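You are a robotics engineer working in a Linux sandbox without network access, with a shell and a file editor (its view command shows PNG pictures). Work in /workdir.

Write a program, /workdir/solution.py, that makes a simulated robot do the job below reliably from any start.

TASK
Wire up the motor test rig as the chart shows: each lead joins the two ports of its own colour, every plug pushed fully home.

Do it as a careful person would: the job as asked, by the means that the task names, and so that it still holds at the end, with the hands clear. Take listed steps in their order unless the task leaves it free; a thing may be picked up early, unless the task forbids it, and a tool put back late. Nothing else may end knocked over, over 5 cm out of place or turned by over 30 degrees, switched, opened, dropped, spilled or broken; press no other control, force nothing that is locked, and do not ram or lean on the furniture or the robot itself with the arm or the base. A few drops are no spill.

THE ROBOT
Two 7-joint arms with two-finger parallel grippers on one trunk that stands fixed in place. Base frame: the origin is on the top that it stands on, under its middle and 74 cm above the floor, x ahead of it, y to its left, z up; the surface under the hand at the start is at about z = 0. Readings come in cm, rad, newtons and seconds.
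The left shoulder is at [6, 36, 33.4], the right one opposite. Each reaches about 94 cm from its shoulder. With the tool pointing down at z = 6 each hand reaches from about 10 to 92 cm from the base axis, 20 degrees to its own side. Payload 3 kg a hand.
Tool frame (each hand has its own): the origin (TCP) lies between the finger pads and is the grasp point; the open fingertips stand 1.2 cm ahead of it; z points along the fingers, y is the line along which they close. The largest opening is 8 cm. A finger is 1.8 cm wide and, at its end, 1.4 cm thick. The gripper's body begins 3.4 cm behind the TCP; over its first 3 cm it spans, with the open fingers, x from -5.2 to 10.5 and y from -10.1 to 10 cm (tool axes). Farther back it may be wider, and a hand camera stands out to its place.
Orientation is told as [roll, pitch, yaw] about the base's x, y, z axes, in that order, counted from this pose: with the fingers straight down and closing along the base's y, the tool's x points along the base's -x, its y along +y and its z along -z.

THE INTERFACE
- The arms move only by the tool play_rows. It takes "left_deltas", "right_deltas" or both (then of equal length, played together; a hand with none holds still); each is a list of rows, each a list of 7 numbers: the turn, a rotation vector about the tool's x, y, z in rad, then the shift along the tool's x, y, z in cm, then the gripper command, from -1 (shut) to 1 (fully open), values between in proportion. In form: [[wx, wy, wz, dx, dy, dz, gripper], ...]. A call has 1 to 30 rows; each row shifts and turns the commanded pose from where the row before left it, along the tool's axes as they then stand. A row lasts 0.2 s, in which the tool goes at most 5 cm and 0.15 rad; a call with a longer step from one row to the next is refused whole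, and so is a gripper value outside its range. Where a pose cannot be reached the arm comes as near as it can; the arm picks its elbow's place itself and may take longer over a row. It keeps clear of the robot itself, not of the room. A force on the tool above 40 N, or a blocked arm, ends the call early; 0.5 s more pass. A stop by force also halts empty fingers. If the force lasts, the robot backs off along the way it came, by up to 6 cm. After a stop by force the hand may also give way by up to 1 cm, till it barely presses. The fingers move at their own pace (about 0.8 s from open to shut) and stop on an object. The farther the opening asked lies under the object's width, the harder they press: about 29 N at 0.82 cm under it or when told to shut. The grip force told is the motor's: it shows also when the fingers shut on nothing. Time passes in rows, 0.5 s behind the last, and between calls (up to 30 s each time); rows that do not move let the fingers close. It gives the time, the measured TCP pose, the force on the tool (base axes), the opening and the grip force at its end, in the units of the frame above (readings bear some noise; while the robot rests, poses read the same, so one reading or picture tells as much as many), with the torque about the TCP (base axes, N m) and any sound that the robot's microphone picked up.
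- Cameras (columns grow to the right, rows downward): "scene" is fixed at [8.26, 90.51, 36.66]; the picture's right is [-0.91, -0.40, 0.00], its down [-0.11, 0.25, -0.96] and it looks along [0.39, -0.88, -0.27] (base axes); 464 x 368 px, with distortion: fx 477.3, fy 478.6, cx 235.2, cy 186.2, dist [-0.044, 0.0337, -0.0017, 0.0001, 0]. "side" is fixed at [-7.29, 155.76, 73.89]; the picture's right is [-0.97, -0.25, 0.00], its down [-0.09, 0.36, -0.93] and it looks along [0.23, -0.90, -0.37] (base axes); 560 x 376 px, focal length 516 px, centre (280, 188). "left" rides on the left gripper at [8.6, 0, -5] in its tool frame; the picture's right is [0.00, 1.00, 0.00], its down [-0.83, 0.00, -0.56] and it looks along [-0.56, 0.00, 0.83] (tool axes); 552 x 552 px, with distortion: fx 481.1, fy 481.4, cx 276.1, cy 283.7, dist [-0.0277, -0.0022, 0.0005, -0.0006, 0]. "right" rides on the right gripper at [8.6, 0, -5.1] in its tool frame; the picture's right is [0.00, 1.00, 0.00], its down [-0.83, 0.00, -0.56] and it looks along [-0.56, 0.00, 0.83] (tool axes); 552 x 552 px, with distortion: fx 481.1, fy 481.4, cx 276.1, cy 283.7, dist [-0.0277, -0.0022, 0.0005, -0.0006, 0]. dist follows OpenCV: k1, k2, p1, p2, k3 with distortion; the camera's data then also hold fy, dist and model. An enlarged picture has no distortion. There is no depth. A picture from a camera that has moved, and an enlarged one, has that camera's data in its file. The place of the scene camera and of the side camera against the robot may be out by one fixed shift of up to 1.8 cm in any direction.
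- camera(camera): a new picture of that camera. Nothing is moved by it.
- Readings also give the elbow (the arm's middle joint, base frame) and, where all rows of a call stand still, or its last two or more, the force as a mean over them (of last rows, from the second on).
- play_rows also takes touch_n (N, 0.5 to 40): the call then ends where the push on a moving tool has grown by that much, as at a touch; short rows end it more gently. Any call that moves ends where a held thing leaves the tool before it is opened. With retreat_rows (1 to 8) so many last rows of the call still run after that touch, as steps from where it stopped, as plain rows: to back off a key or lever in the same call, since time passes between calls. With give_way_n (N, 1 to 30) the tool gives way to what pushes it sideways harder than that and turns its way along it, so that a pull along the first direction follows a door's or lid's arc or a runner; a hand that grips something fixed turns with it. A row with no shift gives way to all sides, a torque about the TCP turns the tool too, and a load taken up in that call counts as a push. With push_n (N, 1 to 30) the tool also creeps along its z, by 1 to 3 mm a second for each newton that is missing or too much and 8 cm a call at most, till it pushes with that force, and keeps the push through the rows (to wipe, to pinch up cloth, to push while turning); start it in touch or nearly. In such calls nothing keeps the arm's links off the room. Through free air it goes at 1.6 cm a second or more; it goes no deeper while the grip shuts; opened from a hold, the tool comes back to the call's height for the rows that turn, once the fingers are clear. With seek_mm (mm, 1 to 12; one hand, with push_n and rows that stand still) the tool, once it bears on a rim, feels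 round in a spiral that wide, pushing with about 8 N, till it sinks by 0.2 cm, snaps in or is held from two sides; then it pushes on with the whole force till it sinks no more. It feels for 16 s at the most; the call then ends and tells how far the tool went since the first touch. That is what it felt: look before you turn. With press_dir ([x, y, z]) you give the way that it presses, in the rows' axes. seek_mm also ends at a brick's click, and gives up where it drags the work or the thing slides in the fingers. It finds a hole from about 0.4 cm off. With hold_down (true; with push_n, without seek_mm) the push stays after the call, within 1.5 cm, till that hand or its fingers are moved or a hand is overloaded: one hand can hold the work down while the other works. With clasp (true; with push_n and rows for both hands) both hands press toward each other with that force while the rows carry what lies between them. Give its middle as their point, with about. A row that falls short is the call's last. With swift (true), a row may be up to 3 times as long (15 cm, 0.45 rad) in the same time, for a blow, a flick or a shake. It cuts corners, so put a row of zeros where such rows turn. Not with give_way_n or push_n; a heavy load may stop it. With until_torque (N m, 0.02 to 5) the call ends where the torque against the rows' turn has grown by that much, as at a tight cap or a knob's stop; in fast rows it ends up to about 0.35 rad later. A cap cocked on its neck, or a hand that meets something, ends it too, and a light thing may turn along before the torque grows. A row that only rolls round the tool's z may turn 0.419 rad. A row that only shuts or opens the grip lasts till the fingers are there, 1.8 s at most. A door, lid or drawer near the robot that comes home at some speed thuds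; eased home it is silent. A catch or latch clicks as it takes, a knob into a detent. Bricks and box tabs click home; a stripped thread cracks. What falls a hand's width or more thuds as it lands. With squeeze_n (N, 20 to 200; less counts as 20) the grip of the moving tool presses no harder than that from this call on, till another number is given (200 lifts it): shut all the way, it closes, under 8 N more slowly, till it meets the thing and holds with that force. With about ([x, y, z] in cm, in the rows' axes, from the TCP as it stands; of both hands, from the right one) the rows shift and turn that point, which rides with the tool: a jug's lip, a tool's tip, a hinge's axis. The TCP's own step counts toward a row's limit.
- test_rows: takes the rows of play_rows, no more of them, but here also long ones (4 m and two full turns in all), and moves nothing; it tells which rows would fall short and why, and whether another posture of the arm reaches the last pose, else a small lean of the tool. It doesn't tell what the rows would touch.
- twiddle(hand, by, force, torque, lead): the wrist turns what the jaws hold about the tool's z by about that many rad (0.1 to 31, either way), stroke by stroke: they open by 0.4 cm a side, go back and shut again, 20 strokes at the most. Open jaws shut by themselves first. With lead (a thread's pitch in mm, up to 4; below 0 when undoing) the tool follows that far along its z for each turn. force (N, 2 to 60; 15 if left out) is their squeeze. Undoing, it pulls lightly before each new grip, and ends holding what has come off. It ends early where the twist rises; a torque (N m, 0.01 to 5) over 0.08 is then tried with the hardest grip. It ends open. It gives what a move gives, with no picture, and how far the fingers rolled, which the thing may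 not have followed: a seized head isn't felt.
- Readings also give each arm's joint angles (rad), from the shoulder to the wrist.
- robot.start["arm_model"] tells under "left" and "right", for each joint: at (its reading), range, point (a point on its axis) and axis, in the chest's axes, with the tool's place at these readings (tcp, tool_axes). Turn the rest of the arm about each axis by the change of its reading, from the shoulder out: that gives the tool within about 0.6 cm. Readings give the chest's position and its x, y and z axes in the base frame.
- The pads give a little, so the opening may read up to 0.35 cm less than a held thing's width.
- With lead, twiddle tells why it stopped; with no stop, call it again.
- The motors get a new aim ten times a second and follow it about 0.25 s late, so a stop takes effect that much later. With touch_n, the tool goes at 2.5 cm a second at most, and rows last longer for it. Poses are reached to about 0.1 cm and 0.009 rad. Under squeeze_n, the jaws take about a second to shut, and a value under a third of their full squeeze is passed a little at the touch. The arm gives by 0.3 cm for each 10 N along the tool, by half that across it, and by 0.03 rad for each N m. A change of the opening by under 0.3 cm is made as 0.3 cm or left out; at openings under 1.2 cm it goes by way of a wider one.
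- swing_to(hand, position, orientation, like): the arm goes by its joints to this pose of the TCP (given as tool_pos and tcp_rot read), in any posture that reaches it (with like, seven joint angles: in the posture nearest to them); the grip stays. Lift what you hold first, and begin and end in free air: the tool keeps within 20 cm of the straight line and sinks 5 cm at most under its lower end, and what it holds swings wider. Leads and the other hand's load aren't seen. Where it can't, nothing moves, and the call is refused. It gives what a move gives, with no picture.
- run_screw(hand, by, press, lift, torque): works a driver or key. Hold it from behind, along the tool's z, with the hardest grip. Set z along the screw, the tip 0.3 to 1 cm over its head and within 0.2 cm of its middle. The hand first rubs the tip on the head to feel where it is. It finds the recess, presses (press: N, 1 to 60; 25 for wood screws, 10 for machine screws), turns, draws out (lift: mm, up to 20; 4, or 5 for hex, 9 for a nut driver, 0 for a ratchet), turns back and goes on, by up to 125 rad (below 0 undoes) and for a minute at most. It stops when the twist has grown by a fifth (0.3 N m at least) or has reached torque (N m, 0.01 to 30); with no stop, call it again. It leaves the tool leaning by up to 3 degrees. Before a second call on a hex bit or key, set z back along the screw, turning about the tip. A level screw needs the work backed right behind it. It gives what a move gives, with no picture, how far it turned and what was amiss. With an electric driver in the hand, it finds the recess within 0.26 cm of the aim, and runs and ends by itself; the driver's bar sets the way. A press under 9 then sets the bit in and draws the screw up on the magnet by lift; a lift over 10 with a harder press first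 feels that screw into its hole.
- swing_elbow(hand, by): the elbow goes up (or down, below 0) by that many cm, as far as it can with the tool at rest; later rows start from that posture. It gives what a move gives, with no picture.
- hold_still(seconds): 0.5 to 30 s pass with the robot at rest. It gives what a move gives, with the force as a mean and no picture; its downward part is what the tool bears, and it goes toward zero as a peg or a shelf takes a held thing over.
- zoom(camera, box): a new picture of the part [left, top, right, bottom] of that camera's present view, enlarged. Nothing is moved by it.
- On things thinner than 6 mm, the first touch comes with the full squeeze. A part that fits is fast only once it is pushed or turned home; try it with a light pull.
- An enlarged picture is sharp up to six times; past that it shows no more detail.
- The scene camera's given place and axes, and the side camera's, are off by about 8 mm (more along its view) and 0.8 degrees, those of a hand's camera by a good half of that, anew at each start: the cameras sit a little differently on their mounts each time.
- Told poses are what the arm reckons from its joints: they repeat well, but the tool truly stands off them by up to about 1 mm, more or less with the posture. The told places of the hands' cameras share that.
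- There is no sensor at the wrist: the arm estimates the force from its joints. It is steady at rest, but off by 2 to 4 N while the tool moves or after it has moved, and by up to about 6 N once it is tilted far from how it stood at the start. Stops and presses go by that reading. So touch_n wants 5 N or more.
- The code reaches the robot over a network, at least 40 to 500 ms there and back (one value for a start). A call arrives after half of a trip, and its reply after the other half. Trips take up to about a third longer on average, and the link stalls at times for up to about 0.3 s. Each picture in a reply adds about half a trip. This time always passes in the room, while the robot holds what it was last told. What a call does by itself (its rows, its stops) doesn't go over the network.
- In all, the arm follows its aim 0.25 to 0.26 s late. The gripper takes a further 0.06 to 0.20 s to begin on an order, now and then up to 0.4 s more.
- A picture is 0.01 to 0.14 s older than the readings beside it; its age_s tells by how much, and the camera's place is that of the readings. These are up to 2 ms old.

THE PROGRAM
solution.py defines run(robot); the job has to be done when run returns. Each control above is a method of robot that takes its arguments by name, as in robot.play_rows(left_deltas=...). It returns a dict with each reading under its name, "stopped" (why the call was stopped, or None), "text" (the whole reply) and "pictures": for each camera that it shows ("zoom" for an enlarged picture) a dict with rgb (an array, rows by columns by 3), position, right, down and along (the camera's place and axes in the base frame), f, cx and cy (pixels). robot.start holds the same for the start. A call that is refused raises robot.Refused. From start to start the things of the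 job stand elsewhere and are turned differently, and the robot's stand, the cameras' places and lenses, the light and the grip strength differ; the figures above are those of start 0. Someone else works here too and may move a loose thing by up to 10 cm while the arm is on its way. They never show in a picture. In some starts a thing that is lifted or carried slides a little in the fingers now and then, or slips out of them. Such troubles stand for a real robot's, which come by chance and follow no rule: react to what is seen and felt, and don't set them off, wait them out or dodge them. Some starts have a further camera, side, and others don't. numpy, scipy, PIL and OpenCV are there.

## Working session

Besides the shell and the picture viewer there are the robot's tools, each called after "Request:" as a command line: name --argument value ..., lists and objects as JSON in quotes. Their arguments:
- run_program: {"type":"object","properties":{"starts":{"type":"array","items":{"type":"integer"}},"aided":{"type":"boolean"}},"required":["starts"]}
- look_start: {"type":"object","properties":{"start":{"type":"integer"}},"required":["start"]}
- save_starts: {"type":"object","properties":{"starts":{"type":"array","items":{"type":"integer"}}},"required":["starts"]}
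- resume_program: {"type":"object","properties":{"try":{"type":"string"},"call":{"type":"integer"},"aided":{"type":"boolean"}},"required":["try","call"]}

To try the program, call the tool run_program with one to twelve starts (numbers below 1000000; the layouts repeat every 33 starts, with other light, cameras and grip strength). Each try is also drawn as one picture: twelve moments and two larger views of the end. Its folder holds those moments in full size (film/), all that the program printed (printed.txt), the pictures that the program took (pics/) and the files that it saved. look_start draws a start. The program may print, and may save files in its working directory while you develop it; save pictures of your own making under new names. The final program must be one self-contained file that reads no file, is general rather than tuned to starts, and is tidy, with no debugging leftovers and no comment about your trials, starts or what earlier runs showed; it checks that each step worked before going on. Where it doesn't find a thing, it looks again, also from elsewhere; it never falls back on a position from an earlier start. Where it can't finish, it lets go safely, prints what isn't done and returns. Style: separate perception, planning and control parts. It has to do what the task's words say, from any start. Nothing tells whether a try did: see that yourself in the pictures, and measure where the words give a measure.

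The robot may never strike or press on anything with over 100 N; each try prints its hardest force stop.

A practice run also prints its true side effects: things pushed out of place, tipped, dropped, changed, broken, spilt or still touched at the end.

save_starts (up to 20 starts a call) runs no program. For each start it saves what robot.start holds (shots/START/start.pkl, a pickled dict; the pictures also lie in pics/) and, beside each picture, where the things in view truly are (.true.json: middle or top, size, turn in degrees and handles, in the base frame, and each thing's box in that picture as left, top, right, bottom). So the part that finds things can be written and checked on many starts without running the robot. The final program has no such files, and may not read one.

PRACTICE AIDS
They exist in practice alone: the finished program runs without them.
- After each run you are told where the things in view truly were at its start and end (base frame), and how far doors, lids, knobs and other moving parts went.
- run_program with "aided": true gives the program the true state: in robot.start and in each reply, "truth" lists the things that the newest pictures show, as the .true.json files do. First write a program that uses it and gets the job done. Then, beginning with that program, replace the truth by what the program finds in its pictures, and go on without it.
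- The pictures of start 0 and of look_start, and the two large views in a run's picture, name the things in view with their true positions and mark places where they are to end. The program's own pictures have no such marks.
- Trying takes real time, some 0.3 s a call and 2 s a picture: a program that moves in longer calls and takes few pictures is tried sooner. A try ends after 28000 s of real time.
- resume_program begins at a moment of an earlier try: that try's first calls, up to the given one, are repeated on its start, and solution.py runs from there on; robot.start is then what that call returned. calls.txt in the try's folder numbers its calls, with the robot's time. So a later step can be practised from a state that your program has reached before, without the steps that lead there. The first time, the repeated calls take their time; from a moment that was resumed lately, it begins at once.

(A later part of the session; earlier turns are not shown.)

```bash
cd /workdir && cat src/i_job.py
```

```text
# =============================================================================
# The job
# =============================================================================

class Job:
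    ROUNDS, ATTEMPTS = 3, 6

    def __init__(self, robot):
        self.hands, self.room, self.floor = Hands(robot), Room(), Floor()
        self.planner = Planner(robot.start, self.room, self.floor)
        self.arms = self.planner.arms
        self.eyes = Eyes(self.hands, self.arms)
        self.rigs = {}          # the rig's pose as each arm reckons it
        self.ports = {}         # colour: its two ports, the outer one first
        self.spots = {}         # colour: where its lead was last seen or left
        self.loads = {}         # hand: what it holds

    def wire_up(self):
        self.study_rig()
        self.survey()
        for _ in range(self.ROUNDS):
            for colour in COLOURS:
                self.wire(colour)
            self.check_ports()
            if all(map(self.wired, COLOURS)):
                break

    def wired(self, colour):
        return all(port in self.room.seated for port in self.ports[colour])

    def wire(self, colour):
        """Plug in both ends of a lead, starting a plug anew after each trouble."""
        troubles, step = 0, self.connect
        while not self.wired(colour) and troubles < self.ATTEMPTS:
            try:
                step(self.errand(colour))
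                step = self.connect
            except Trouble as trouble:
                print(f"{colour} lead: {trouble}")
                troubles += 1
                step = self.rearrange if isinstance(trouble, NoGrasp) else self.connect
                self.recover()
            if self.hands.pops:
                self.check_ports()

    def errand(self, colour):
        first, second = sorted(self.ports[colour], key=lambda port: port in self.room.seated)
        return self.planner.errand(PlugShape(colour), first, second if second in self.room.seated else None)

    def connect(self, errand):
        giver = self.pick_up(errand)
        self.hand_over(giver, errand)
        self.plug_in(other(giver), errand)

    def rearrange(self, errand):
        """Lay a lead whose plugs cannot be taken down anew."""
        if errand.anchor is None:
            hand = self.pinch_up(errand.shape)
            self.set_down(hand)
            self.rest(hand)
        else:
            self.planner.note_mishap(self.spots[errand.shape.colour])
            hand, errand = self.unplug(errand.shape, errand.anchor_port)
            self.plug_in(hand, errand)

    def recover(self):
        """Put down what is still held, and bring both hands back."""
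        for hand in sorted(HANDS, key=lambda hand: hand in self.loads):
            for step in (self.set_down, self.let_go, self.rest):
                try:
                    step(hand)
                except Trouble as trouble:
                    print(trouble)

    # --- moving ------------------------------------------------------------------------------------

    def go(self, hand, joints, load=None):
        """Swing to the posture; tells whether there was a way."""
        if np.abs(self.hands.joints(hand) - joints).max() < 0.02:
            return True
        way = self.planner.route(hand, self.hands.state(), joints, load)
        for posture in way or ():
            self.hands.swing(hand, self.arms[hand], posture)
        return way is not None

    def go_to_any(self, hand, poses, dislike=0.0):
        joints, _, cost = self.planner.approaches(hand, np.array(poses), self.hands.width(hand),
                                                  near=self.hands.joints(hand))
        cost = cost + dislike
        cost[~self.planner.clear_of_partner(hand, joints, 8, self.hands.joints(other(hand)))] = np.inf
        return any(self.go(hand, joints[i]) for i in np.argsort(cost)[:3] if np.isfinite(cost[i]))

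    def rest(self, hand):
        if not self.go(hand, self.planner.rests[hand]):
            raise Trouble(f"the {hand} arm found no way back")

    def look_at(self, hand, point, distance):
        ways = np.array(list(itertools.product((0, -40, 40, -80, 80), (0, -14, 12)))) * DEG
        poses = [viewing_pose(point, distance, yaw, STRAIGHT_DOWN + lean) for yaw, lean in ways]
        return self.go_to_any(hand, poses, np.abs(ways) @ (0.3, 4))

    # --- getting to know the bench -----------------------------------------------------------------

    def study_rig(self):
        for hand in HANDS:
            pose = self.hands.pose(hand)
            self.hands.slide(hand, shifted(pose, max(36 - pose[2, 3], 0.1) * UP), 4)
        self.rest("right")
        for place in ((35, 3, 0), (25, 12, 0), (40, 18, 0), (35, -12, 0), (20, -5, 0)):
            if self.look_at("left", np.array(place), 44):
                self.room.rig = find_rig(self.eyes.view("left"))
                if self.room.rig is not None:
                    break
        else:
            raise Trouble("the rig was not found")
        for hand in HANDS:
            self.study_camera(hand)
            self.rest(hand)

    def study_camera(self, hand):
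        """See the ports from several sides, to learn the camera's mount and colours and the rig's pose."""
        middle, views = apply(self.room.rig, (-3.5, 3, 2.6)), []
        for distance, yaw, pitch in ((38, 0, 34), (27, 0, 5), (27, 50, 5), (27, 95, 0), (27, 95, 28), (27, 140, 30)):
            if self.go_to_any(hand, [viewing_pose(middle, distance + more, -self.arms[hand].side * yaw * DEG, pitch * DEG)
                                     for more in (0, 6)], (0, 1)):
                views.append(self.eyes.view(hand))
        self.eyes.mounts[hand], self.rigs[hand] = calibrate(views, self.room.rig)
        self.room.rig = self.rigs[hand]
        self.eyes.palettes[hand] = palette = Palette(views[0], self.room.rig)
        names = [palette.port_colour(views[0], place) for place in apply(self.room.rig, PORT_PLACES)]
        if all(names.count(colour) == 2 for colour in COLOURS):
            outward = np.argsort(-length(PORT_PLACES - (0, 3, 0)))
            self.ports = {colour: [port for port in outward if names[port] == colour] for colour in COLOURS}

    def survey(self):
        """Look the whole bench over for the chart and the loose leads."""
        views = []
        for hand in HANDS:
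            for x, y in ((15, 19), (40, 22)):
                if self.look_at(hand, np.array([x, self.arms[hand].side * y, 0]), 46):
                    views.append(self.eyes.view(hand))
                    self.floor.take_in(views[-1], self.room)
            self.rest(hand)
        if self.room.chart is None:
            self.room.chart = find_chart(self.floor)
        for colour in COLOURS:
            shape = PlugShape(colour)
            if not any(port in self.room.seated for port in self.ports[colour]):
                found = distinct([plug for view in views for plug in find_plugs(view, shape, self.room)], shape)
                places = [shape.centre(plug) for _, plug in found[:1]] + [p for p, _ in self.floor.strands(colour)]
                self.spots.update({colour: place for place in places[:1]})

    def check_ports(self):
        self.hands.pops = 0
        self.rest("right")
        for yaw in (-50, -100, 0):
            if self.go_to_any("left", [viewing_pose(apply(self.room.rig, (-3.5, 4, 3)), 29, yaw * DEG, 0)]):
                self.hands.fingers("left", 8)
                self.port_views = getattr(self, "port_views", []) + [self.eyes.view("left")] + [
                    self.eyes.close_view("left", apply(self.room.rig, place), 14) for place in ((0, -2, 3), (-4, 9, 3))]
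        self.rest("left")

    # --- taking a lead up --------------------------------------------------------------------------

    def look_for(self, errand):
        """Find the lead's loose plugs from above: the hand that sees them, and each (score, pose)."""
        shape = errand.shape
        for attempt in range(3):
            if attempt == 2 and errand.anchor is None or shape.colour not in self.spots:
                self.survey()
            spot = self.spots.get(shape.colour, self.room.port(errand.port))
            if errand.anchor is not None and attempt:
                spot = errand.anchor + (3 - 2 * attempt) * 5 * np.cross(UP, unit(spot - errand.anchor))
            hand = "left" if spot[1] > 0 else "right"
            self.rest(other(hand))
            self.hands.fingers(hand, 8)
            if self.look_at(hand, spot * (1, 1, 0), 34 + 5 * attempt):
                view = self.eyes.view(hand)
                self.floor.take_in(view, self.room)
                found = [(score, plug) for score, plug in find_plugs(view, shape, self.room)
                         if errand.anchor is None or length(plug[:3, 3] - errand.anchor) < CABLE_LENGTH + 3]
                if found:
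                    self.spots[shape.colour] = shape.centre(found[0][1])
                    return hand, found[:2]
        raise NoGrasp("no loose plug was found")

    def choose_pick(self, errand):
        """The best grasp, with its plug, the side to which the cable bends, and a close view from above."""
        shape = errand.shape
        hand, found = self.look_for(errand)
        for _, plug in ranked((pick.cost - 5 * score, plug) for score, plug in found
                              for pick in self.planner.picks(shape, plug)[:1]):
            view = self.eyes.close_view(hand, shape.centre(plug), 10)
            plug, _ = fit_plug([view], [1e-3], shape, plug, (0.02, 0.3, 0.3, 0.15, 0.01))
            curl = self.floor.curl(shape, plug) * (errand.anchor is None)
            for pick in self.planner.useful_picks(errand, with_blade_roll(view, shape, plug, 0), curl):
                return pick, plug, curl, view
        raise NoGrasp("no plug can be taken where it lies")

    def pick_up(self, errand):
        """Take a plug by its front end, across the fingers; tells with which hand."""
        shape = errand.shape
        pick, plug, curl, above = self.choose_pick(errand)
        self.hover(pick)
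        near = self.eyes.close_view(pick.hand, shape.points(plug, 2.0)[0], 7)
        plug, fits = locate_resting_plug([near, above], shape, plug, self.room)
        if fits[0] < 0.35:
            raise Trouble("the plug is not where it was seen")
        pose = self.planner.front_grasp(shape, plug, *pick.way)
        if pose is None:
            raise Trouble("there is no room for the fingers")
        self.grasp(pick.hand, pose, PICK_OPENING, (0.8, 1.35))
        hold = centred(inverse(self.hands.pose(pick.hand)) @ with_blade_roll(near, shape, plug, 0))
        self.take_up(pick.hand, Load(shape, hold, errand.anchor, curl @ pose[:3, :3]))
        return pick.hand

    def pinch_up(self, shape):
        """Take a loose lead by any part of it; tells with which hand."""
        picks = self.planner.pinches(shape.colour)
        if not picks:
            raise Trouble("no part of it can be taken")
        pick = picks[0]
        self.hover(pick)
        self.grasp(pick.hand, pick.pose, PINCH_OPENING, (0.15, 1.6))
        self.take_up(pick.hand, Load(shape, make_pose((0, 0, 0.9)) @ turn("y", 90 * DEG)))
        return pick.hand

    def unplug(self, shape, port):
        """Draw a plug out of its port again; gives the hand that holds it and the errand back."""
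        hand, load = self.grasp_standing(shape, port)
        self.hands.shift(hand, 2.5 * UP, 0.25)
        self.hands.pops = 0
        del self.room.seated[port]
        self.take_up(hand, load, 0.8 * (self.spots[shape.colour] - self.room.port(port)) * (1, 1, 0))
        return hand, self.planner.errand(shape, port, None)

    def grasp_standing(self, shape, port):
        """Take hold of the plug that stands in the port, with its cable out between the fingers."""
        cable = self.room.seated.pop(port)
        options = self.planner.standing_grasps(shape, port, cable)
        self.room.seated[port] = cable
        for _, hand, grip, way in options[:4]:
            self.rest(other(hand))
            self.hands.fingers(hand, RELEASE_OPENING + 1)
            if self.go(hand, way.hover):
                self.room.rig = self.rigs[hand]
                seat = seated_pose(self.room.rig, port, shape)
                pose = seat @ turn("z", way.roll) @ inverse(grip)
                self.grasp(hand, pose, RELEASE_OPENING, (0.8, 1.35), 2.3)
                return hand, Load(shape, inverse(pose) @ seat, None, cable @ pose[:3, :3])
        raise Trouble("there is no way to the plug in its port")

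    def hover(self, pick):
        self.planner.note_mishap(pick.pose[:3, 3])
        self.rest(other(pick.hand))
        self.hands.fingers(pick.hand, PICK_OPENING + 1.5)
        if not self.go(pick.hand, pick.hover):
            raise Trouble("there is no way to the lead")

    def grasp(self, hand, pose, opening, widths, slow=1.0):
        """Come in along the fingers and shut them; what they hold has to be as wide as expected."""
        self.hands.opening[hand] = opening
        self.hands.slide(hand, backed(pose, slow), 1.2)
        self.hands.slide(hand, pose, 0.4)
        self.hands.fingers(hand, 0)
        if not widths[0] < self.hands.width(hand) < widths[1]:
            raise Trouble("the grasp missed")

    def take_up(self, hand, load, toward=np.zeros(3)):
        self.loads[hand] = load
        self.floor.forget(load.shape.colour)
        pose = self.hands.pose(hand)
        _, top, _ = self.planner.lift(hand, self.hands.joints(hand), pose, load, toward)
        rise = min(top[2, 3] - pose[2, 3], 3)
        self.hands.trace(hand, [shifted(pose, rise * UP), top], 1.5)

    # --- passing a plug on -------------------------------------------------------------------------

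    def hand_over(self, giver, errand):
        """Pass the plug to the other hand, which takes it from behind, pointing along the fingers."""
        shape, taker, load = errand.shape, other(giver), self.loads[giver]
        grip, insertions = self.planner.takers_grip(taker, errand)
        for meeting in self.planner.meetings(giver, self.hands.joints(giver), load, errand, grip, insertions)[:6]:
            if self.go(giver, meeting.giving, load):
                self.hands.fingers(taker, TAKE_OPENING)
                if self.go(taker, meeting.hover):
                    break
        else:
            raise Trouble("the hands cannot meet")
        plug = self.hands.pose(giver) @ load.hold
        view = self.eyes.close_view(taker, shape.centre(plug), 7)
        seen, fits = track_plug([view], [0.1], shape, plug, np.array((0.2, 0.02, 0.15, 0.02, 0.15)))
        pose = (seen if fits[0] > 0.45 else plug) @ turn("z", meeting.roll) @ inverse(grip)
        self.grasp(taker, pose, TAKE_OPENING, (0.8, 1.35))
        hold = grip @ turn("z", -meeting.roll if shape.keyed else 0)
        self.loads = {taker: Load(shape, hold, load.anchor, meeting.curl)}
        self.hands.fingers(giver, PICK_OPENING + 1)
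        self.hands.slide(giver, backed(self.hands.pose(giver), HOVER))
        self.rest(giver)
        self.measure_hold(taker, 0.45)

    def measure_hold(self, hand, least):
        """See how the plug sits in the fingers; the picture counts if so much of the outline fits."""
        load, tool = self.loads[hand], self.hands.pose(hand)
        shape, plug = load.shape, tool @ load.hold
        view = self.eyes.close_view(hand, shape.points(plug, 1.8)[0], 5)
        seen, fits = track_plug([view], [0.03], shape, plug, np.array((0.25, 0.1, 0.25, 0.01, 0.1)))
        load.hold = centred(inverse(tool) @ with_blade_roll(view, shape, seen if fits[0] > least else plug, 0.7))

    # --- plugging in and putting down --------------------------------------------------------------

    def plug_in(self, hand, errand):
        shape, load, self.room.rig = errand.shape, self.loads[hand], self.rigs[hand]
        ways = self.planner.insertions(hand, errand, load.hold, (0, np.pi) if shape.keyed else ROLLS,
                                       self.hands.joints(hand), load.curl)
        if load.anchor is None:
            way = self.lay_down(hand, errand, ways)
        else:
            way = next((way for way in ways[:4] if self.go(hand, way.hover, load)), None)
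        if way is None:
            raise Trouble("there is no way to the port")
        self.push_home(hand, seated_pose(self.room.rig, errand.port, shape) @ turn("z", way.roll))
        self.room.seated[errand.port] = BEARINGS[bearing_of(way.pose[:3, :3] @ load.curl)]
        if load.anchor is not None:
            self.room.loops.append(self.ports[shape.colour])
        del self.loads[hand]
        self.let_go(hand)
        self.rest(hand)

    def lay_down(self, hand, errand, ways):
        """Go to the port so that the lead's other plug comes to lie beside the rig; gives the insertion."""
        load = self.loads[hand]
        for first, poses, way in itertools.islice(self.planner.lay_downs(hand, errand, ways, load.curl), 4):
            if self.go(hand, first, load):
                out = unit((poses[0] - way.pose)[:3, 3] * (1, 1, 0))
                self.hands.trace(hand, poses[1:], 1.2)
                self.spots[load.shape.colour] = self.room.port(errand.port) + 12 * out
                return way
        return None

    def push_home(self, hand, seat):
        """Feel for the hole and push till the plug snaps in."""
        load = self.loads[hand]
        for attempt, twist in enumerate(np.array((0, 0, 12, -12)) * DEG):
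            if attempt:
                self.hands.shift(hand, 3.5 * UP, 1.0)
                self.measure_hold(hand, 0.5)
            tool = seat @ turn("z", twist) @ inverse(load.hold)
            self.hands.slide(hand, shifted(tool, (load.shape.pin + 0.4) * UP), 1.0)
            self.hands.stand(hand, 2, push_n=30, seek_mm=4, press_dir=(-tool[2, :3]).tolist())
            if self.hands.heard("snap"):
                return
        self.hands.shift(hand, 3.5 * UP, 1.0)
        raise Trouble("the plug did not snap in")

    def set_down(self, hand):
        """Lay what the hand holds on a bare part of the table, and let go of it there."""
        load = self.loads.pop(hand, None)
        if load is None:
            return
        self.spots[load.shape.colour] = self.hands.pose(hand)[:3, 3]
        if self.hands.width(hand) > 0.12:
            self.take_up(hand, load)
            del self.loads[hand]
            for first, poses in itertools.islice(self.planner.set_downs(hand, self.hands.joints(hand), load), 4):
                if self.go(hand, first, load):
                    self.spots[load.shape.colour] = (0.3 * poses[0] + 0.7 * poses[-1])[:3, 3]
                    self.hands.trace(hand, poses[1:], 1.2)
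                    break
            self.let_go(hand)

    def let_go(self, hand):
        """Open the fingers and draw back; they open wide as soon as they can, to shed the cable."""
        if self.hands.opening[hand] > 5 or np.abs(self.hands.joints(hand) - self.planner.rests[hand]).max() < 0.1:
            return
        self.hands.fingers(hand, max(self.hands.opening[hand], RELEASE_OPENING))
        self.hands.slide(hand, backed(self.hands.pose(hand), 2.3), 0.8)
        while self.planner.finger_clearance(self.hands.pose(hand), 6) < 0.1:
            self.hands.shift(hand, 1.5 * UP, 0.8)
        self.hands.fingers(hand, 6)
        self.hands.slide(hand, backed(self.hands.pose(hand), 6))


def centred(hold):
    """The hold once the fingers have pressed the plug into their middle plane."""
    along = hold[:3, 2]
    return shifted(tilted(hold, np.cross(along, unit(along * (1, 0, 1)))), (0, -hold[1, 3], 0))


def run(robot):
    job = Job(robot)
    try:
        job.wire_up()
    except Trouble as trouble:
        print(trouble)
        job.recover()
    missing = [colour for colour in COLOURS if not job.ports or not job.wired(colour)]
    print(f"Not wired: {', '.join(missing)}." if missing else "All leads are wired.")
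```

```bash
cd /workdir && cat src/g_plans.py
```

```text
CAMERA = make_pose((8.6, 0, -5), np.column_stack([(0, 1, 0), unit((-0.83, 0, -0.56)), unit((-0.56, 0, 0.83))]))
STRAIGHT_DOWN = 34 * DEG        # the tool's pitch at which its camera looks straight down
FINGERTIP, PAD = 1.2, 1.8
HOVER = 5.0
PICK_OPENING, PINCH_OPENING, TAKE_OPENING, RELEASE_OPENING = 2.0, 3.2, 4.0, 1.7
ROLLS = np.arange(-180, 180, 15) * DEG
GRIP_DEPTHS = (1.3, 0.8, 0.45)
FRONT_GRIP = 0.7                # how much of a plug's body lies between the pads that pick it up

# How far out from the port and how high over its seat the hand goes to lay the free plug down.
LAYING_WAY = ((21, 18), (17, 14), (9, 8), (0, HOVER))
BEARINGS = np.array([flat(angle) for angle in np.arange(0, 360, 10) * DEG])

# An errand brings a plug to a port. Either the lead's other plug is home at the anchor, or layings has
# the cost of laying it down at each bearing from the port. curls has the cost of each bearing for the cable.
Errand = namedtuple("Errand", "shape port anchor_port anchor layings curls")
Pick = namedtuple("Pick", "cost hand way pose hover")
Insertion = namedtuple("Insertion", "cost roll pose hover")
Meeting = namedtuple("Meeting", "cost giving roll hover curl")


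def ranked(options):
    """The options that will do, the cheapest first."""
    return sorted((option for option in options if np.isfinite(option[0])), key=lambda option: option[0])


def cheapest(costs, count):
    """The indices of the lowest finite costs."""
    order = np.argsort(costs)[:count]
    return order[np.isfinite(costs[order])]


def viewing_pose(target, distance, yaw, pitch):
    pose = tool_pose((0, 0, 0), yaw, pitch)
    camera = pose @ CAMERA
    return shifted(pose, target - distance * camera[:3, 2] - camera[:3, 3])


def rest_pose(side):
    return tool_pose((37, side * 37, 44), -side * 90 * DEG)


def slanted_poses(side, random, count=50000):
    """Random turns of a tool that points down and toward the other arm."""
    angles = random.uniform((0, 110 * DEG, -np.pi), (np.pi, 165 * DEG, np.pi), (count, 3)) * (-side, 1, 1)
    poses = np.tile(np.eye(4), (count, 1, 1))
    poses[:, :3, :3] = Rotation.from_euler("ZYZ", angles).as_matrix()
    return poses


def inline_hold(shape, depth):
    """A plug that points along the fingers, which reach so deep over its body."""
    return make_pose((0, 0, FINGERTIP + shape.shoulder - depth))


def hand_links(hold, grip):
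    """For each roll, where the taker is in the giver's frame as a plug passes from the hold to the grip,
    and the gap between the hands."""
    links = hold @ np.array([turn("z", roll) for roll in ROLLS]) @ inverse(grip)
    giver, taker = hand_balls(PICK_OPENING), hand_balls(TAKE_OPENING)
    return links, ball_gap(giver[None, :, :3], giver[:, 3], apply(links, taker[:, :3]), taker[:, 3], False)


def seated_pose(rig, port, shape):
    """A plug that is home in the port, its blade along the rig's y."""
    return rig @ make_pose(PORT_PLACES[port] - shape.pin * UP, np.array([(0, 1, 0), (1, 0, 0), (0, 0, -1)]))


def bearing_of(directions):
    """The index of the bearing that is nearest to each direction."""
    return (directions @ BEARINGS.T).argmax(-1)


def turning_cost(anchor):
    """The cost of each rad that an arm turns with a lead in its hand."""
    return 0.2 if anchor is None else 0.6


def laying_costs(layings, curl):
    """The cost of each bearing for the free plug if the cable tends to this side."""
    return layings + 4 * np.arccos(np.clip(BEARINGS @ unit(curl * (1, 1, 0)), -1, 1)) ** 2


class Planner(Router):
    """Chooses grasps, meetings of the hands, and ways to the ports."""

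    def __init__(self, start, room, floor):
        super().__init__(start, room)
        self.floor = floor
        self.mishaps = np.zeros((0, 3))
        self.slants = {hand: slanted_poses(arm.side, self.random) for hand, arm in self.arms.items()}
        self.rests = {hand: arm.postures(rest_pose(arm.side)[None])[0][0] for hand, arm in self.arms.items()}

    def note_mishap(self, place):
        self.mishaps = np.vstack([self.mishaps, place])

    def dislike(self, places):
        """The cost of trying again where a step has failed."""
        gaps = length((places[..., None, :] - self.mishaps)[..., :2])
        return 3 * np.maximum(1 - gaps / 4, 0).sum(-1)

    def approaches(self, hand, poses, opening, back=0.0, near=None, pull=0.15):
        """For each pose: the posture there, the posture drawn back from it, and their cost."""
        arm = self.arms[hand]
        joints, cost = arm.postures(poses, near, pull)
        hover, reached = arm.follow(joints, backed(poses, back))
        room = np.minimum(self.room_clearance(hand, joints, opening, False), self.room_clearance(hand, hover, opening))
        cost = cost + arm.strain(hover) + 0.3 * np.maximum(2 - room, 0)
        return joints, hover, np.where(reached & (room > 0.3), cost, np.inf)

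    def clear_of_partner(self, hand, joints, opening, partner=None):
        partner = self.rests[other(hand)] if partner is None else partner
        return self.arm_clearance(hand, joints, opening, partner[None], 8) > 2.5

    def follows(self, hand, joints, poses):
        """The postures in which the arm passes through the poses, as far as it freely can."""
        arm, postures = self.arms[hand], [joints]
        for pose in poses:
            joints, reached = arm.follow(postures[-1][None], pose)
            if not reached[0] or arm.margins(joints).min() < min(0.2, arm.margins(postures[0]).min() - 0.02):
                break
            postures.append(joints[0])
        postures = np.array(postures)
        free = (self.room_clearance(hand, postures, 1, False) > 0.3) & self.clear_of_partner(hand, postures, 1)
        return postures[1:][np.cumprod(free[1:]) > 0]

    def lift(self, hand, joints, pose, load, toward=np.zeros(3)):
        """Where to lift a plug to from the pose: the share of the wanted way that the arm can go,
        the tool's pose there, and its posture."""
        end = apply(pose @ load.hold, (0, 0, -load.shape.end))
        if load.anchor is None:
            way = toward + max(Load.HANG + 0.5 - end[2], 0) * UP
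        else:
            way = 3 * unit(load.anchor - end) * (1, 1, 0) + max(9 - end[2], 0) * UP
        best, first = (0, pose, joints), shifted(pose, min(way[2], 3) * UP)
        for aside in [np.zeros(3)] + [r * length(way) * flat(a * DEG) for r in (0.2, 0.4) for a in range(0, 360, 45)]:
            poses = [first, *straight(first, shifted(pose, way + aside), 2.5)]
            postures = self.follows(hand, joints, poses)
            share = len(postures) / len(poses) - 0.01 * length(aside)
            if share > best[0]:
                best = (share, poses[len(postures) - 1], postures[-1])
            if len(postures) == len(poses):
                break
        return best

    def finger_clearance(self, poses, opening):
        balls = finger_balls(opening)
        return (self.room.distance(apply(poses, balls[:, :3])) - balls[:, 3]).min(-1)

    # --- picking up --------------------------------------------------------------------------------

    def lowered(self, pose, opening, bite, play):
        """The tool over a thing at the pose's place, with the fingertips at least a bite past it and
        some play left to the room; or None."""
        poses = np.array([backed(pose, FINGERTIP - past) for past in np.arange(0.6, bite, -0.04)])
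        free = self.finger_clearance(poses, opening) > play
        return poses[free.argmax()] if free.any() else None

    def front_grasp(self, shape, plug, flip, lean):
        """The tool's pose that has the pads on the plug's front end. It is square to the plug but for
        the lean, which is over 0 toward the cable."""
        pitch = -np.cos(flip) * (lean + np.arcsin(plug[2, 2]))
        place = apply(plug, (0, 0, -shape.pin - FRONT_GRIP / 2))
        pose = tool_pose(place, np.arctan2(plug[1, 2], plug[0, 2]) + flip, pitch)
        return self.lowered(pose @ make_pose((-np.cos(flip) * (PAD - FRONT_GRIP) / 2, 0, 0)), PICK_OPENING, 0.19, 0.1)

    def clutter(self, tool, opening):
        """How much of the table under the open fingers is covered by leads."""
        strip = grid((-1, opening / 2 - 0.1), (1.01, opening / 2 + 1.5), 0.2, FINGERTIP).reshape(-1, 3)
        points = apply(tool, np.vstack([strip, strip * (1, -1, 1)]))
        return sum(self.floor.sample(points, self.floor.shares[colour]) for colour in COLOURS).mean()

    def reachable(self, grasps, opening):
        """Picks from (cost, way, pose) of grasps, the best first."""
        grasps = ranked((cost + 30 * self.clutter(pose, opening) + self.dislike(pose[:3, 3]), way, pose)
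                        for cost, way, pose in grasps if self.hand_clearance(self.room.distance, pose, opening) > 0)[:60]
        picks = []
        for hand in HANDS if grasps else ():
            joints, hover, strain = self.approaches(hand, np.array([pose for *_, pose in grasps]), opening, HOVER)
            strain[~self.clear_of_partner(hand, joints, opening)] = np.inf
            picks += [Pick(cost + more, hand, way, pose, posture)
                      for (cost, way, pose), posture, more in zip(grasps, hover, strain)]
        return ranked(picks)

    def picks(self, shape, plug):
        """The grasps by the plug's front end that leave room for the other hand, the best first."""
        grasps = []
        for way in itertools.product((0, np.pi), np.arange(-12, 19, 6) * DEG):
            pose = self.front_grasp(shape, plug, *way)
            if pose is not None:
                gaps = hand_links(inverse(pose) @ plug, inline_hold(shape, GRIP_DEPTHS[0]))[1]
                if gaps.max() > 0.7:
                    grasps.append((3 * abs(way[1]) + np.mean(gaps < 0.8), way, pose))
        return self.reachable(grasps, PICK_OPENING)

    def pinches(self, colour):
        """The grasps anywhere on a lead, the best first. Jaws that come in askew turn it as they shut."""
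        grasps = []
        for place, yaw in self.floor.strands(colour):
            place = place + self.room.floor_height(place) * UP
            for flip, skew in itertools.product((0, np.pi), np.arange(-45, 46, 15) * DEG):
                pose = self.lowered(tool_pose(place, yaw + flip + skew), PINCH_OPENING, 0.1, 0.02)
                if pose is not None:
                    grasps.append((2 * abs(skew) + 0.2 * max(8 - self.room.distance(place + 9 * UP), 0), None, pose))
        return self.reachable(grasps, PINCH_OPENING)

    def useful_picks(self, errand, plug, curl):
        """The grasps from which the plug can be brought to its port, the best first."""
        picks, tried = [], set()
        takers = {hand: self.takers_grip(other(hand), errand) for hand in HANDS}
        for pick in self.picks(errand.shape, plug):
            if (pick.hand, pick.way[0]) not in tried and takers[pick.hand]:
                tried.add((pick.hand, pick.way[0]))
                load = Load(errand.shape, inverse(pick.pose) @ plug, errand.anchor, curl @ pick.pose[:3, :3])
                share, _, joints = self.lift(pick.hand, pick.hover, pick.pose, load)
                for meeting in self.meetings(pick.hand, joints, load, errand, *takers[pick.hand], tries=30)[:1]:
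                    picks.append(pick._replace(cost=pick.cost + 6 * (1 - share) + meeting.cost))
        return ranked(picks)

    # --- plugging in -------------------------------------------------------------------------------

    def errand(self, shape, port, anchor_port):
        """The cable should keep off the open ports, and tend to where the lead's other plug is to be."""
        place, anchor = self.room.port(port), None if anchor_port is None else self.room.port(anchor_port)
        roots = np.array([place] if anchor is None else [place, (place + anchor) / 2])
        cables = (roots[:, None, None] + np.arange(2, 8)[:, None, None] * BEARINGS).reshape(-1, len(BEARINGS), 3)
        curls = sum(np.maximum(1 - length((cables - self.room.port(index))[..., :2]).min(0) / 3, 0)
                    for index in range(len(PORTS)) if index != port and index not in self.room.seated)
        if anchor is not None:
            return Errand(shape, port, anchor_port, anchor, None, curls + np.maximum(BEARINGS @ unit(place - anchor), 0))
        layings = self.layings(shape, port)
        curls = curls + np.array([laying_costs(layings, curl).min() for curl in BEARINGS])
        return Errand(shape, port, None, None, layings, curls)

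    def insertions(self, hand, errand, hold, rolls, near=None, curl=None):
        """The ways to push a held plug home, the best first."""
        seat = seated_pose(self.room.rig, errand.port, errand.shape)
        poses = np.array([seat @ turn("z", roll) @ inverse(hold) for roll in rolls])
        fingers = self.finger_clearance(poses, RELEASE_OPENING)
        rolls, poses, fingers = (np.array(column)[fingers > 0.1] for column in (rolls, poses, fingers))
        if not len(poses):
            return []
        joints, hover, cost = self.approaches(hand, poses, RELEASE_OPENING, HOVER, near, turning_cost(errand.anchor))
        cost[~self.clear_of_partner(hand, joints, RELEASE_OPENING)] = np.inf
        cost += np.maximum(0.5 - fingers, 0)
        if curl is not None:
            cost += errand.curls[bearing_of(poses[:, :3, :3] @ curl)]
        return ranked(map(Insertion, cost, rolls, poses, hover))

    def takers_grip(self, hand, errand):
        """The deepest grip that leaves the hand a fair choice of ways to bring the plug home, and those ways."""
        options = []
        for shallowness, depth in enumerate(GRIP_DEPTHS):
            grip = inline_hold(errand.shape, depth)
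            insertions = self.insertions(hand, errand, grip, ROLLS)
            if insertions:
                options.append((shallowness ** 2 - np.sqrt(len(insertions)), grip, insertions))
        return ranked(options)[0][1:] if options else None

    def standing_grasps(self, shape, port, cable):
        """(cost, hand, grip, insertion) of the ways to take a plug in its port, the best first."""
        errand, options = Errand(shape, port, *[None] * 4), []
        for hand in HANDS:
            grip, insertions = self.takers_grip(hand, errand) or (None, ())
            options += [(way.cost + 4 * abs(way.pose[:3, 1] @ cable), hand, grip, way) for way in insertions]
        return ranked(options)

    # --- handing over ------------------------------------------------------------------------------

    def meetings(self, giver, joints, load, errand, grip, insertions, tries=80):
        """The ways to pass a plug on from the giver in this posture, the best first.

        The taker comes along the plug from behind, with the cable hanging out between its fingers."""
        taker, pull = other(giver), turning_cost(load.anchor)
        now = self.arms[giver].poses(joints[None])[0]
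        cost, gives, takes, rolls, cables = self.meeting_poses(giver, load, grip, (now @ load.hold)[:3, 3])
        outlets = np.sign(np.sum(takes[:, :3, 0] * cables, 1))
        curls = ((gives[:, :3, :3] @ load.curl)[:, None] @ takes[:, :3, :3])[:, 0]
        curls = unit(curls + 0.4 * outlets[:, None] * (1, 0, 0))
        onward = np.array([np.where(np.abs(np.sin(rolls - way.roll)) * load.shape.keyed < 0.01, way.cost, np.inf)
                           + errand.curls[bearing_of(curls @ way.pose[:3, :3].T)]
                           + pull * angle_between(takes, way.pose) for way in insertions])
        cost += 0.5 * (outlets > 0)
        guess = cost + onward.min(0) + pull * angle_between(gives, now)
        best = cheapest(guess, 20 * tries)
        for poses, opening in ((gives[best], PICK_OPENING), (takes[best], TAKE_OPENING)):
            room = self.hand_clearance(self.room.distance, poses, opening)
            loops = self.hand_clearance(self.room.loop_distance, poses, opening)
            for column in (cost, guess):
                column[best] += np.where(room > 0.5, 0.3 * np.maximum(2 - room, 0) + 0.25 * np.maximum(-loops, 0), np.inf)
        best = best[cheapest(guess[best] + self.random.uniform(0, 1, len(best)), tries)]
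        if not len(best):
            return []
        ways = [insertions[i] for i in onward[:, best].argmin(0)]
        giving, _, giving_cost = self.approaches(giver, gives[best], PICK_OPENING, HOVER, joints, pull)
        taking, hover, taking_cost = self.approaches(taker, takes[best], TAKE_OPENING, HOVER,
                                                     np.array([way.hover for way in ways]), pull)
        cost = cost[best] + giving_cost + taking_cost + [
            way.cost + errand.curls[bearing_of(way.pose[:3, :3] @ curl)] for way, curl in zip(ways, curls[best])]
        cost[self.arm_clearance(taker, taking, TAKE_OPENING, giving, PICK_OPENING, False) < 0.3] = np.inf
        return ranked(map(Meeting, cost, giving, rolls[best], hover, curls[best]))

    def meeting_poses(self, giver, load, grip, near):
        """Random meetings in which the hands form a V: their cost, the giver's and the taker's poses,
        the taker's roll about the plug, and which way the cable hangs."""
        side = self.arms[giver].side
        links, gaps = hand_links(load.hold, grip)
        choice = self.random.choice(np.flatnonzero(gaps >= min(gaps.max(), 0.8)), len(self.slants[giver]))
        gives = self.slants[giver]
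        pointing = (gives[:, :3, :3] @ links[choice, :3, 2:3])[..., 0]
        fit = (pointing[:, 2] < -0.3) & (side * pointing[:, 1] > -0.1) & (gaps[choice] > 0.4)
        gives, choice = gives[fit], choice[fit]
        plugs = gives @ load.hold
        cost, ends, cables = self.meeting_places(load, plugs[:, :3, 2], near)
        gives = shifted(gives, ends - apply(plugs, (0, 0, -load.shape.end)))
        takes = gives @ links[choice]
        askew = np.abs(np.sum(unit(np.cross(plugs[:, :3, 2], cables)) * takes[:, :3, 0], 1))
        cost += 2 * askew + side * (gives[:, 1, 2] - takes[:, 1, 2]) + 0.6 * np.maximum(2 - gaps[choice], 0)
        fit = np.isfinite(cost) & (askew < 0.6)
        return cost[fit], gives[fit], takes[fit], ROLLS[choice[fit]], cables[fit]

    def meeting_places(self, load, axes, near):
        """Random places for the ends of plugs that point along the axes: their cost, the places,
        and which way the cable hangs."""
        if load.anchor is None:
            ends = self.random.uniform((18, -28, Load.HANG), (42, 28, Load.HANG + 4), axes.shape)
            cables = np.tile(-UP, (len(axes), 1))
            cost = 0.4 * np.maximum(7 - self.room.rig_distance(ends * (1, 1, 0)), 0)
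        else:
            ends = load.anchor + self.random.uniform((-14, -14, 6), (14, 14, 17), axes.shape)
            cables = unit(unit(load.anchor + 3 * UP - ends) - 0.5 * UP)
            span = length(ends - 2 * axes - load.anchor - 5 * UP)
            cost = np.where(span < 14, 0.15 * np.abs(span - 11), np.inf)
        return cost + 0.08 * length(ends - near) + 1.5 * np.maximum(np.sum(axes * cables, 1) - 0.5, 0), ends, cables

    # --- laying the free end down ------------------------------------------------------------------

    def awkwardness(self, colour, places, yaws):
        """How hard a plug would be to take that lay at each place and pointed along its yaw."""
        heights = self.room.floor_height(places)
        tools = np.array([tool_pose(place + 1.5 * flat(yaw) + (height + 1.9) * UP, yaw)
                          for place, yaw, height in zip(places, yaws, heights)])
        rooms = [self.hand_clearance(self.room.distance, tools @ turn("z", flip), PICK_OPENING) for flip in (0, np.pi)]
        return (8 * (np.max(rooms, 0) < 0.3) + 1 * (np.min(rooms, 0) < 0.3) + 2 * heights + self.dislike(places)
                + 6 * self.floor.sample(places, self.floor.crowding(colour))
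                + 0.5 * np.maximum(2 - self.room.loop_distance(places + 3 * UP), 0))

    def layings(self, shape, port):
        """For each bearing from the port, the cost of laying the lead's free plug down there.
        The plug comes to rest some way off that bearing, so the neighbouring ones count too."""
        foot, yaws = self.room.port(port) * (1, 1, 0), np.arctan2(BEARINGS[:, 1], BEARINGS[:, 0])
        costs = np.mean([self.awkwardness(shape.colour, foot + far * BEARINGS, yaws) for far in (9, 11, 13, 15)], 0)
        weights = np.maximum(BEARINGS @ BEARINGS.T - np.cos(45 * DEG), 0)
        track = foot + np.arange(10, 25)[:, None, None] * BEARINGS
        costs = weights @ costs / weights.sum(1) + 2 * self.floor.sample(track, self.floor.crowding(shape.colour)).mean(0)
        return np.where(self.room.distance(track + 1.5 * UP).min(0) > 0.9, costs, np.inf)

    def lay_downs(self, hand, errand, insertions, curl):
        """Ways to the port that draw the lead's free plug over a bare patch till it lies there, the best
        first. Each is its first posture, its poses, and the insertion that it leads to."""
        options = []
        for way in insertions:
            costs = laying_costs(errand.layings, way.pose[:3, :3] @ curl)
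            options += [(way.cost + cost - costs.min(), out, way) for cost, out in zip(costs, BEARINGS)]
        for _, out, way in ranked(options)[:60]:
            for lean in np.array((0, 20, 40)) * DEG:
                poses = [shifted(tilted(way.pose, np.cross(out, UP) * lean * far / 21), far * out + z * UP)
                         for far, z in LAYING_WAY]
                backward = np.concatenate([straight(b, a, 4) for a, b in zip(poses, poses[1:])][::-1])
                postures = self.follows(hand, way.hover, backward)
                if len(postures) == len(backward):
                    yield postures[-1], poses, way
                    break

    def bare_patches(self, colour, near):
        """Where a loose lead may be laid: the cost, the place of its held part, and the way it is drawn there."""
        places, yaws = grid((8, -36), (48, 37), 2, 0), np.arange(0, 360, 45) * DEG
        costs = np.mean([self.awkwardness(colour, places.reshape(-1, 3), np.full(places[..., 0].size, yaw))
                         for yaw in yaws[::2]], 0).reshape(places.shape[:2])
        costs = np.float32(costs + 0.3 * np.maximum(18 - places[..., 0], 0))
        patches = []
        for place, yaw in itertools.product(places[1:-1:2, 1:-1:2].reshape(-1, 3), yaws):
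            strip = place + apply(turn("z", yaw), grid((-18, -4), (4.1, 4.1), 2, 0).reshape(-1, 3))
            cells = (strip - places[0, 0])[:, 1::-1] / 2
            if (cells >= 0).all() and (cells <= np.array(costs.shape[::-1]) - 1).all():
                patches.append((lookup(costs, cells).mean() + 0.06 * length(place - near), place, flat(yaw)))
        return ranked(patches)

    def set_downs(self, hand, joints, load):
        """Ways to put a held lead on the table, the best first: each its first posture and its poses."""
        if load.anchor is None:
            patches = self.bare_patches(load.shape.colour, self.arms[hand].poses(joints[None])[0, :3, 3])
            run, drop = 16, Load.HANG
        else:
            port = length(self.room.port(slice(None)) - load.anchor).argmin()
            patches = ranked(zip(self.layings(load.shape, port), load.anchor * (1, 1, 0) + 13 * BEARINGS, BEARINGS))
            run, drop = 3, 7
        lowest = np.vstack([(0, 0, FINGERTIP), apply(load.hold, (0, 0, 0))])[:, 2].max()
        for _, place, out in patches[:12]:
            height = self.room.floor_height(place) + lowest + 0.7
            poses = np.array([tool_pose(place + height * UP, yaw) for yaw in np.arange(0, 360, 30) * DEG])
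            low, _, cost = self.approaches(hand, poses, 6, HOVER, joints, turning_cost(load.anchor))
            cost -= 2 * (poses @ load.hold)[:, :3, 2] @ out
            for _, posture, pose in ranked(zip(cost, low, poses))[:3]:
                way = [shifted(pose, drop * UP - run * out), shifted(pose, 2 * UP - out), pose]
                backward = np.concatenate([straight(way[2], way[1], 4), straight(way[1], way[0], 4)])
                postures = self.follows(hand, posture, backward)
                if len(postures) == len(backward):
                    yield postures[-1], way
                    break
```

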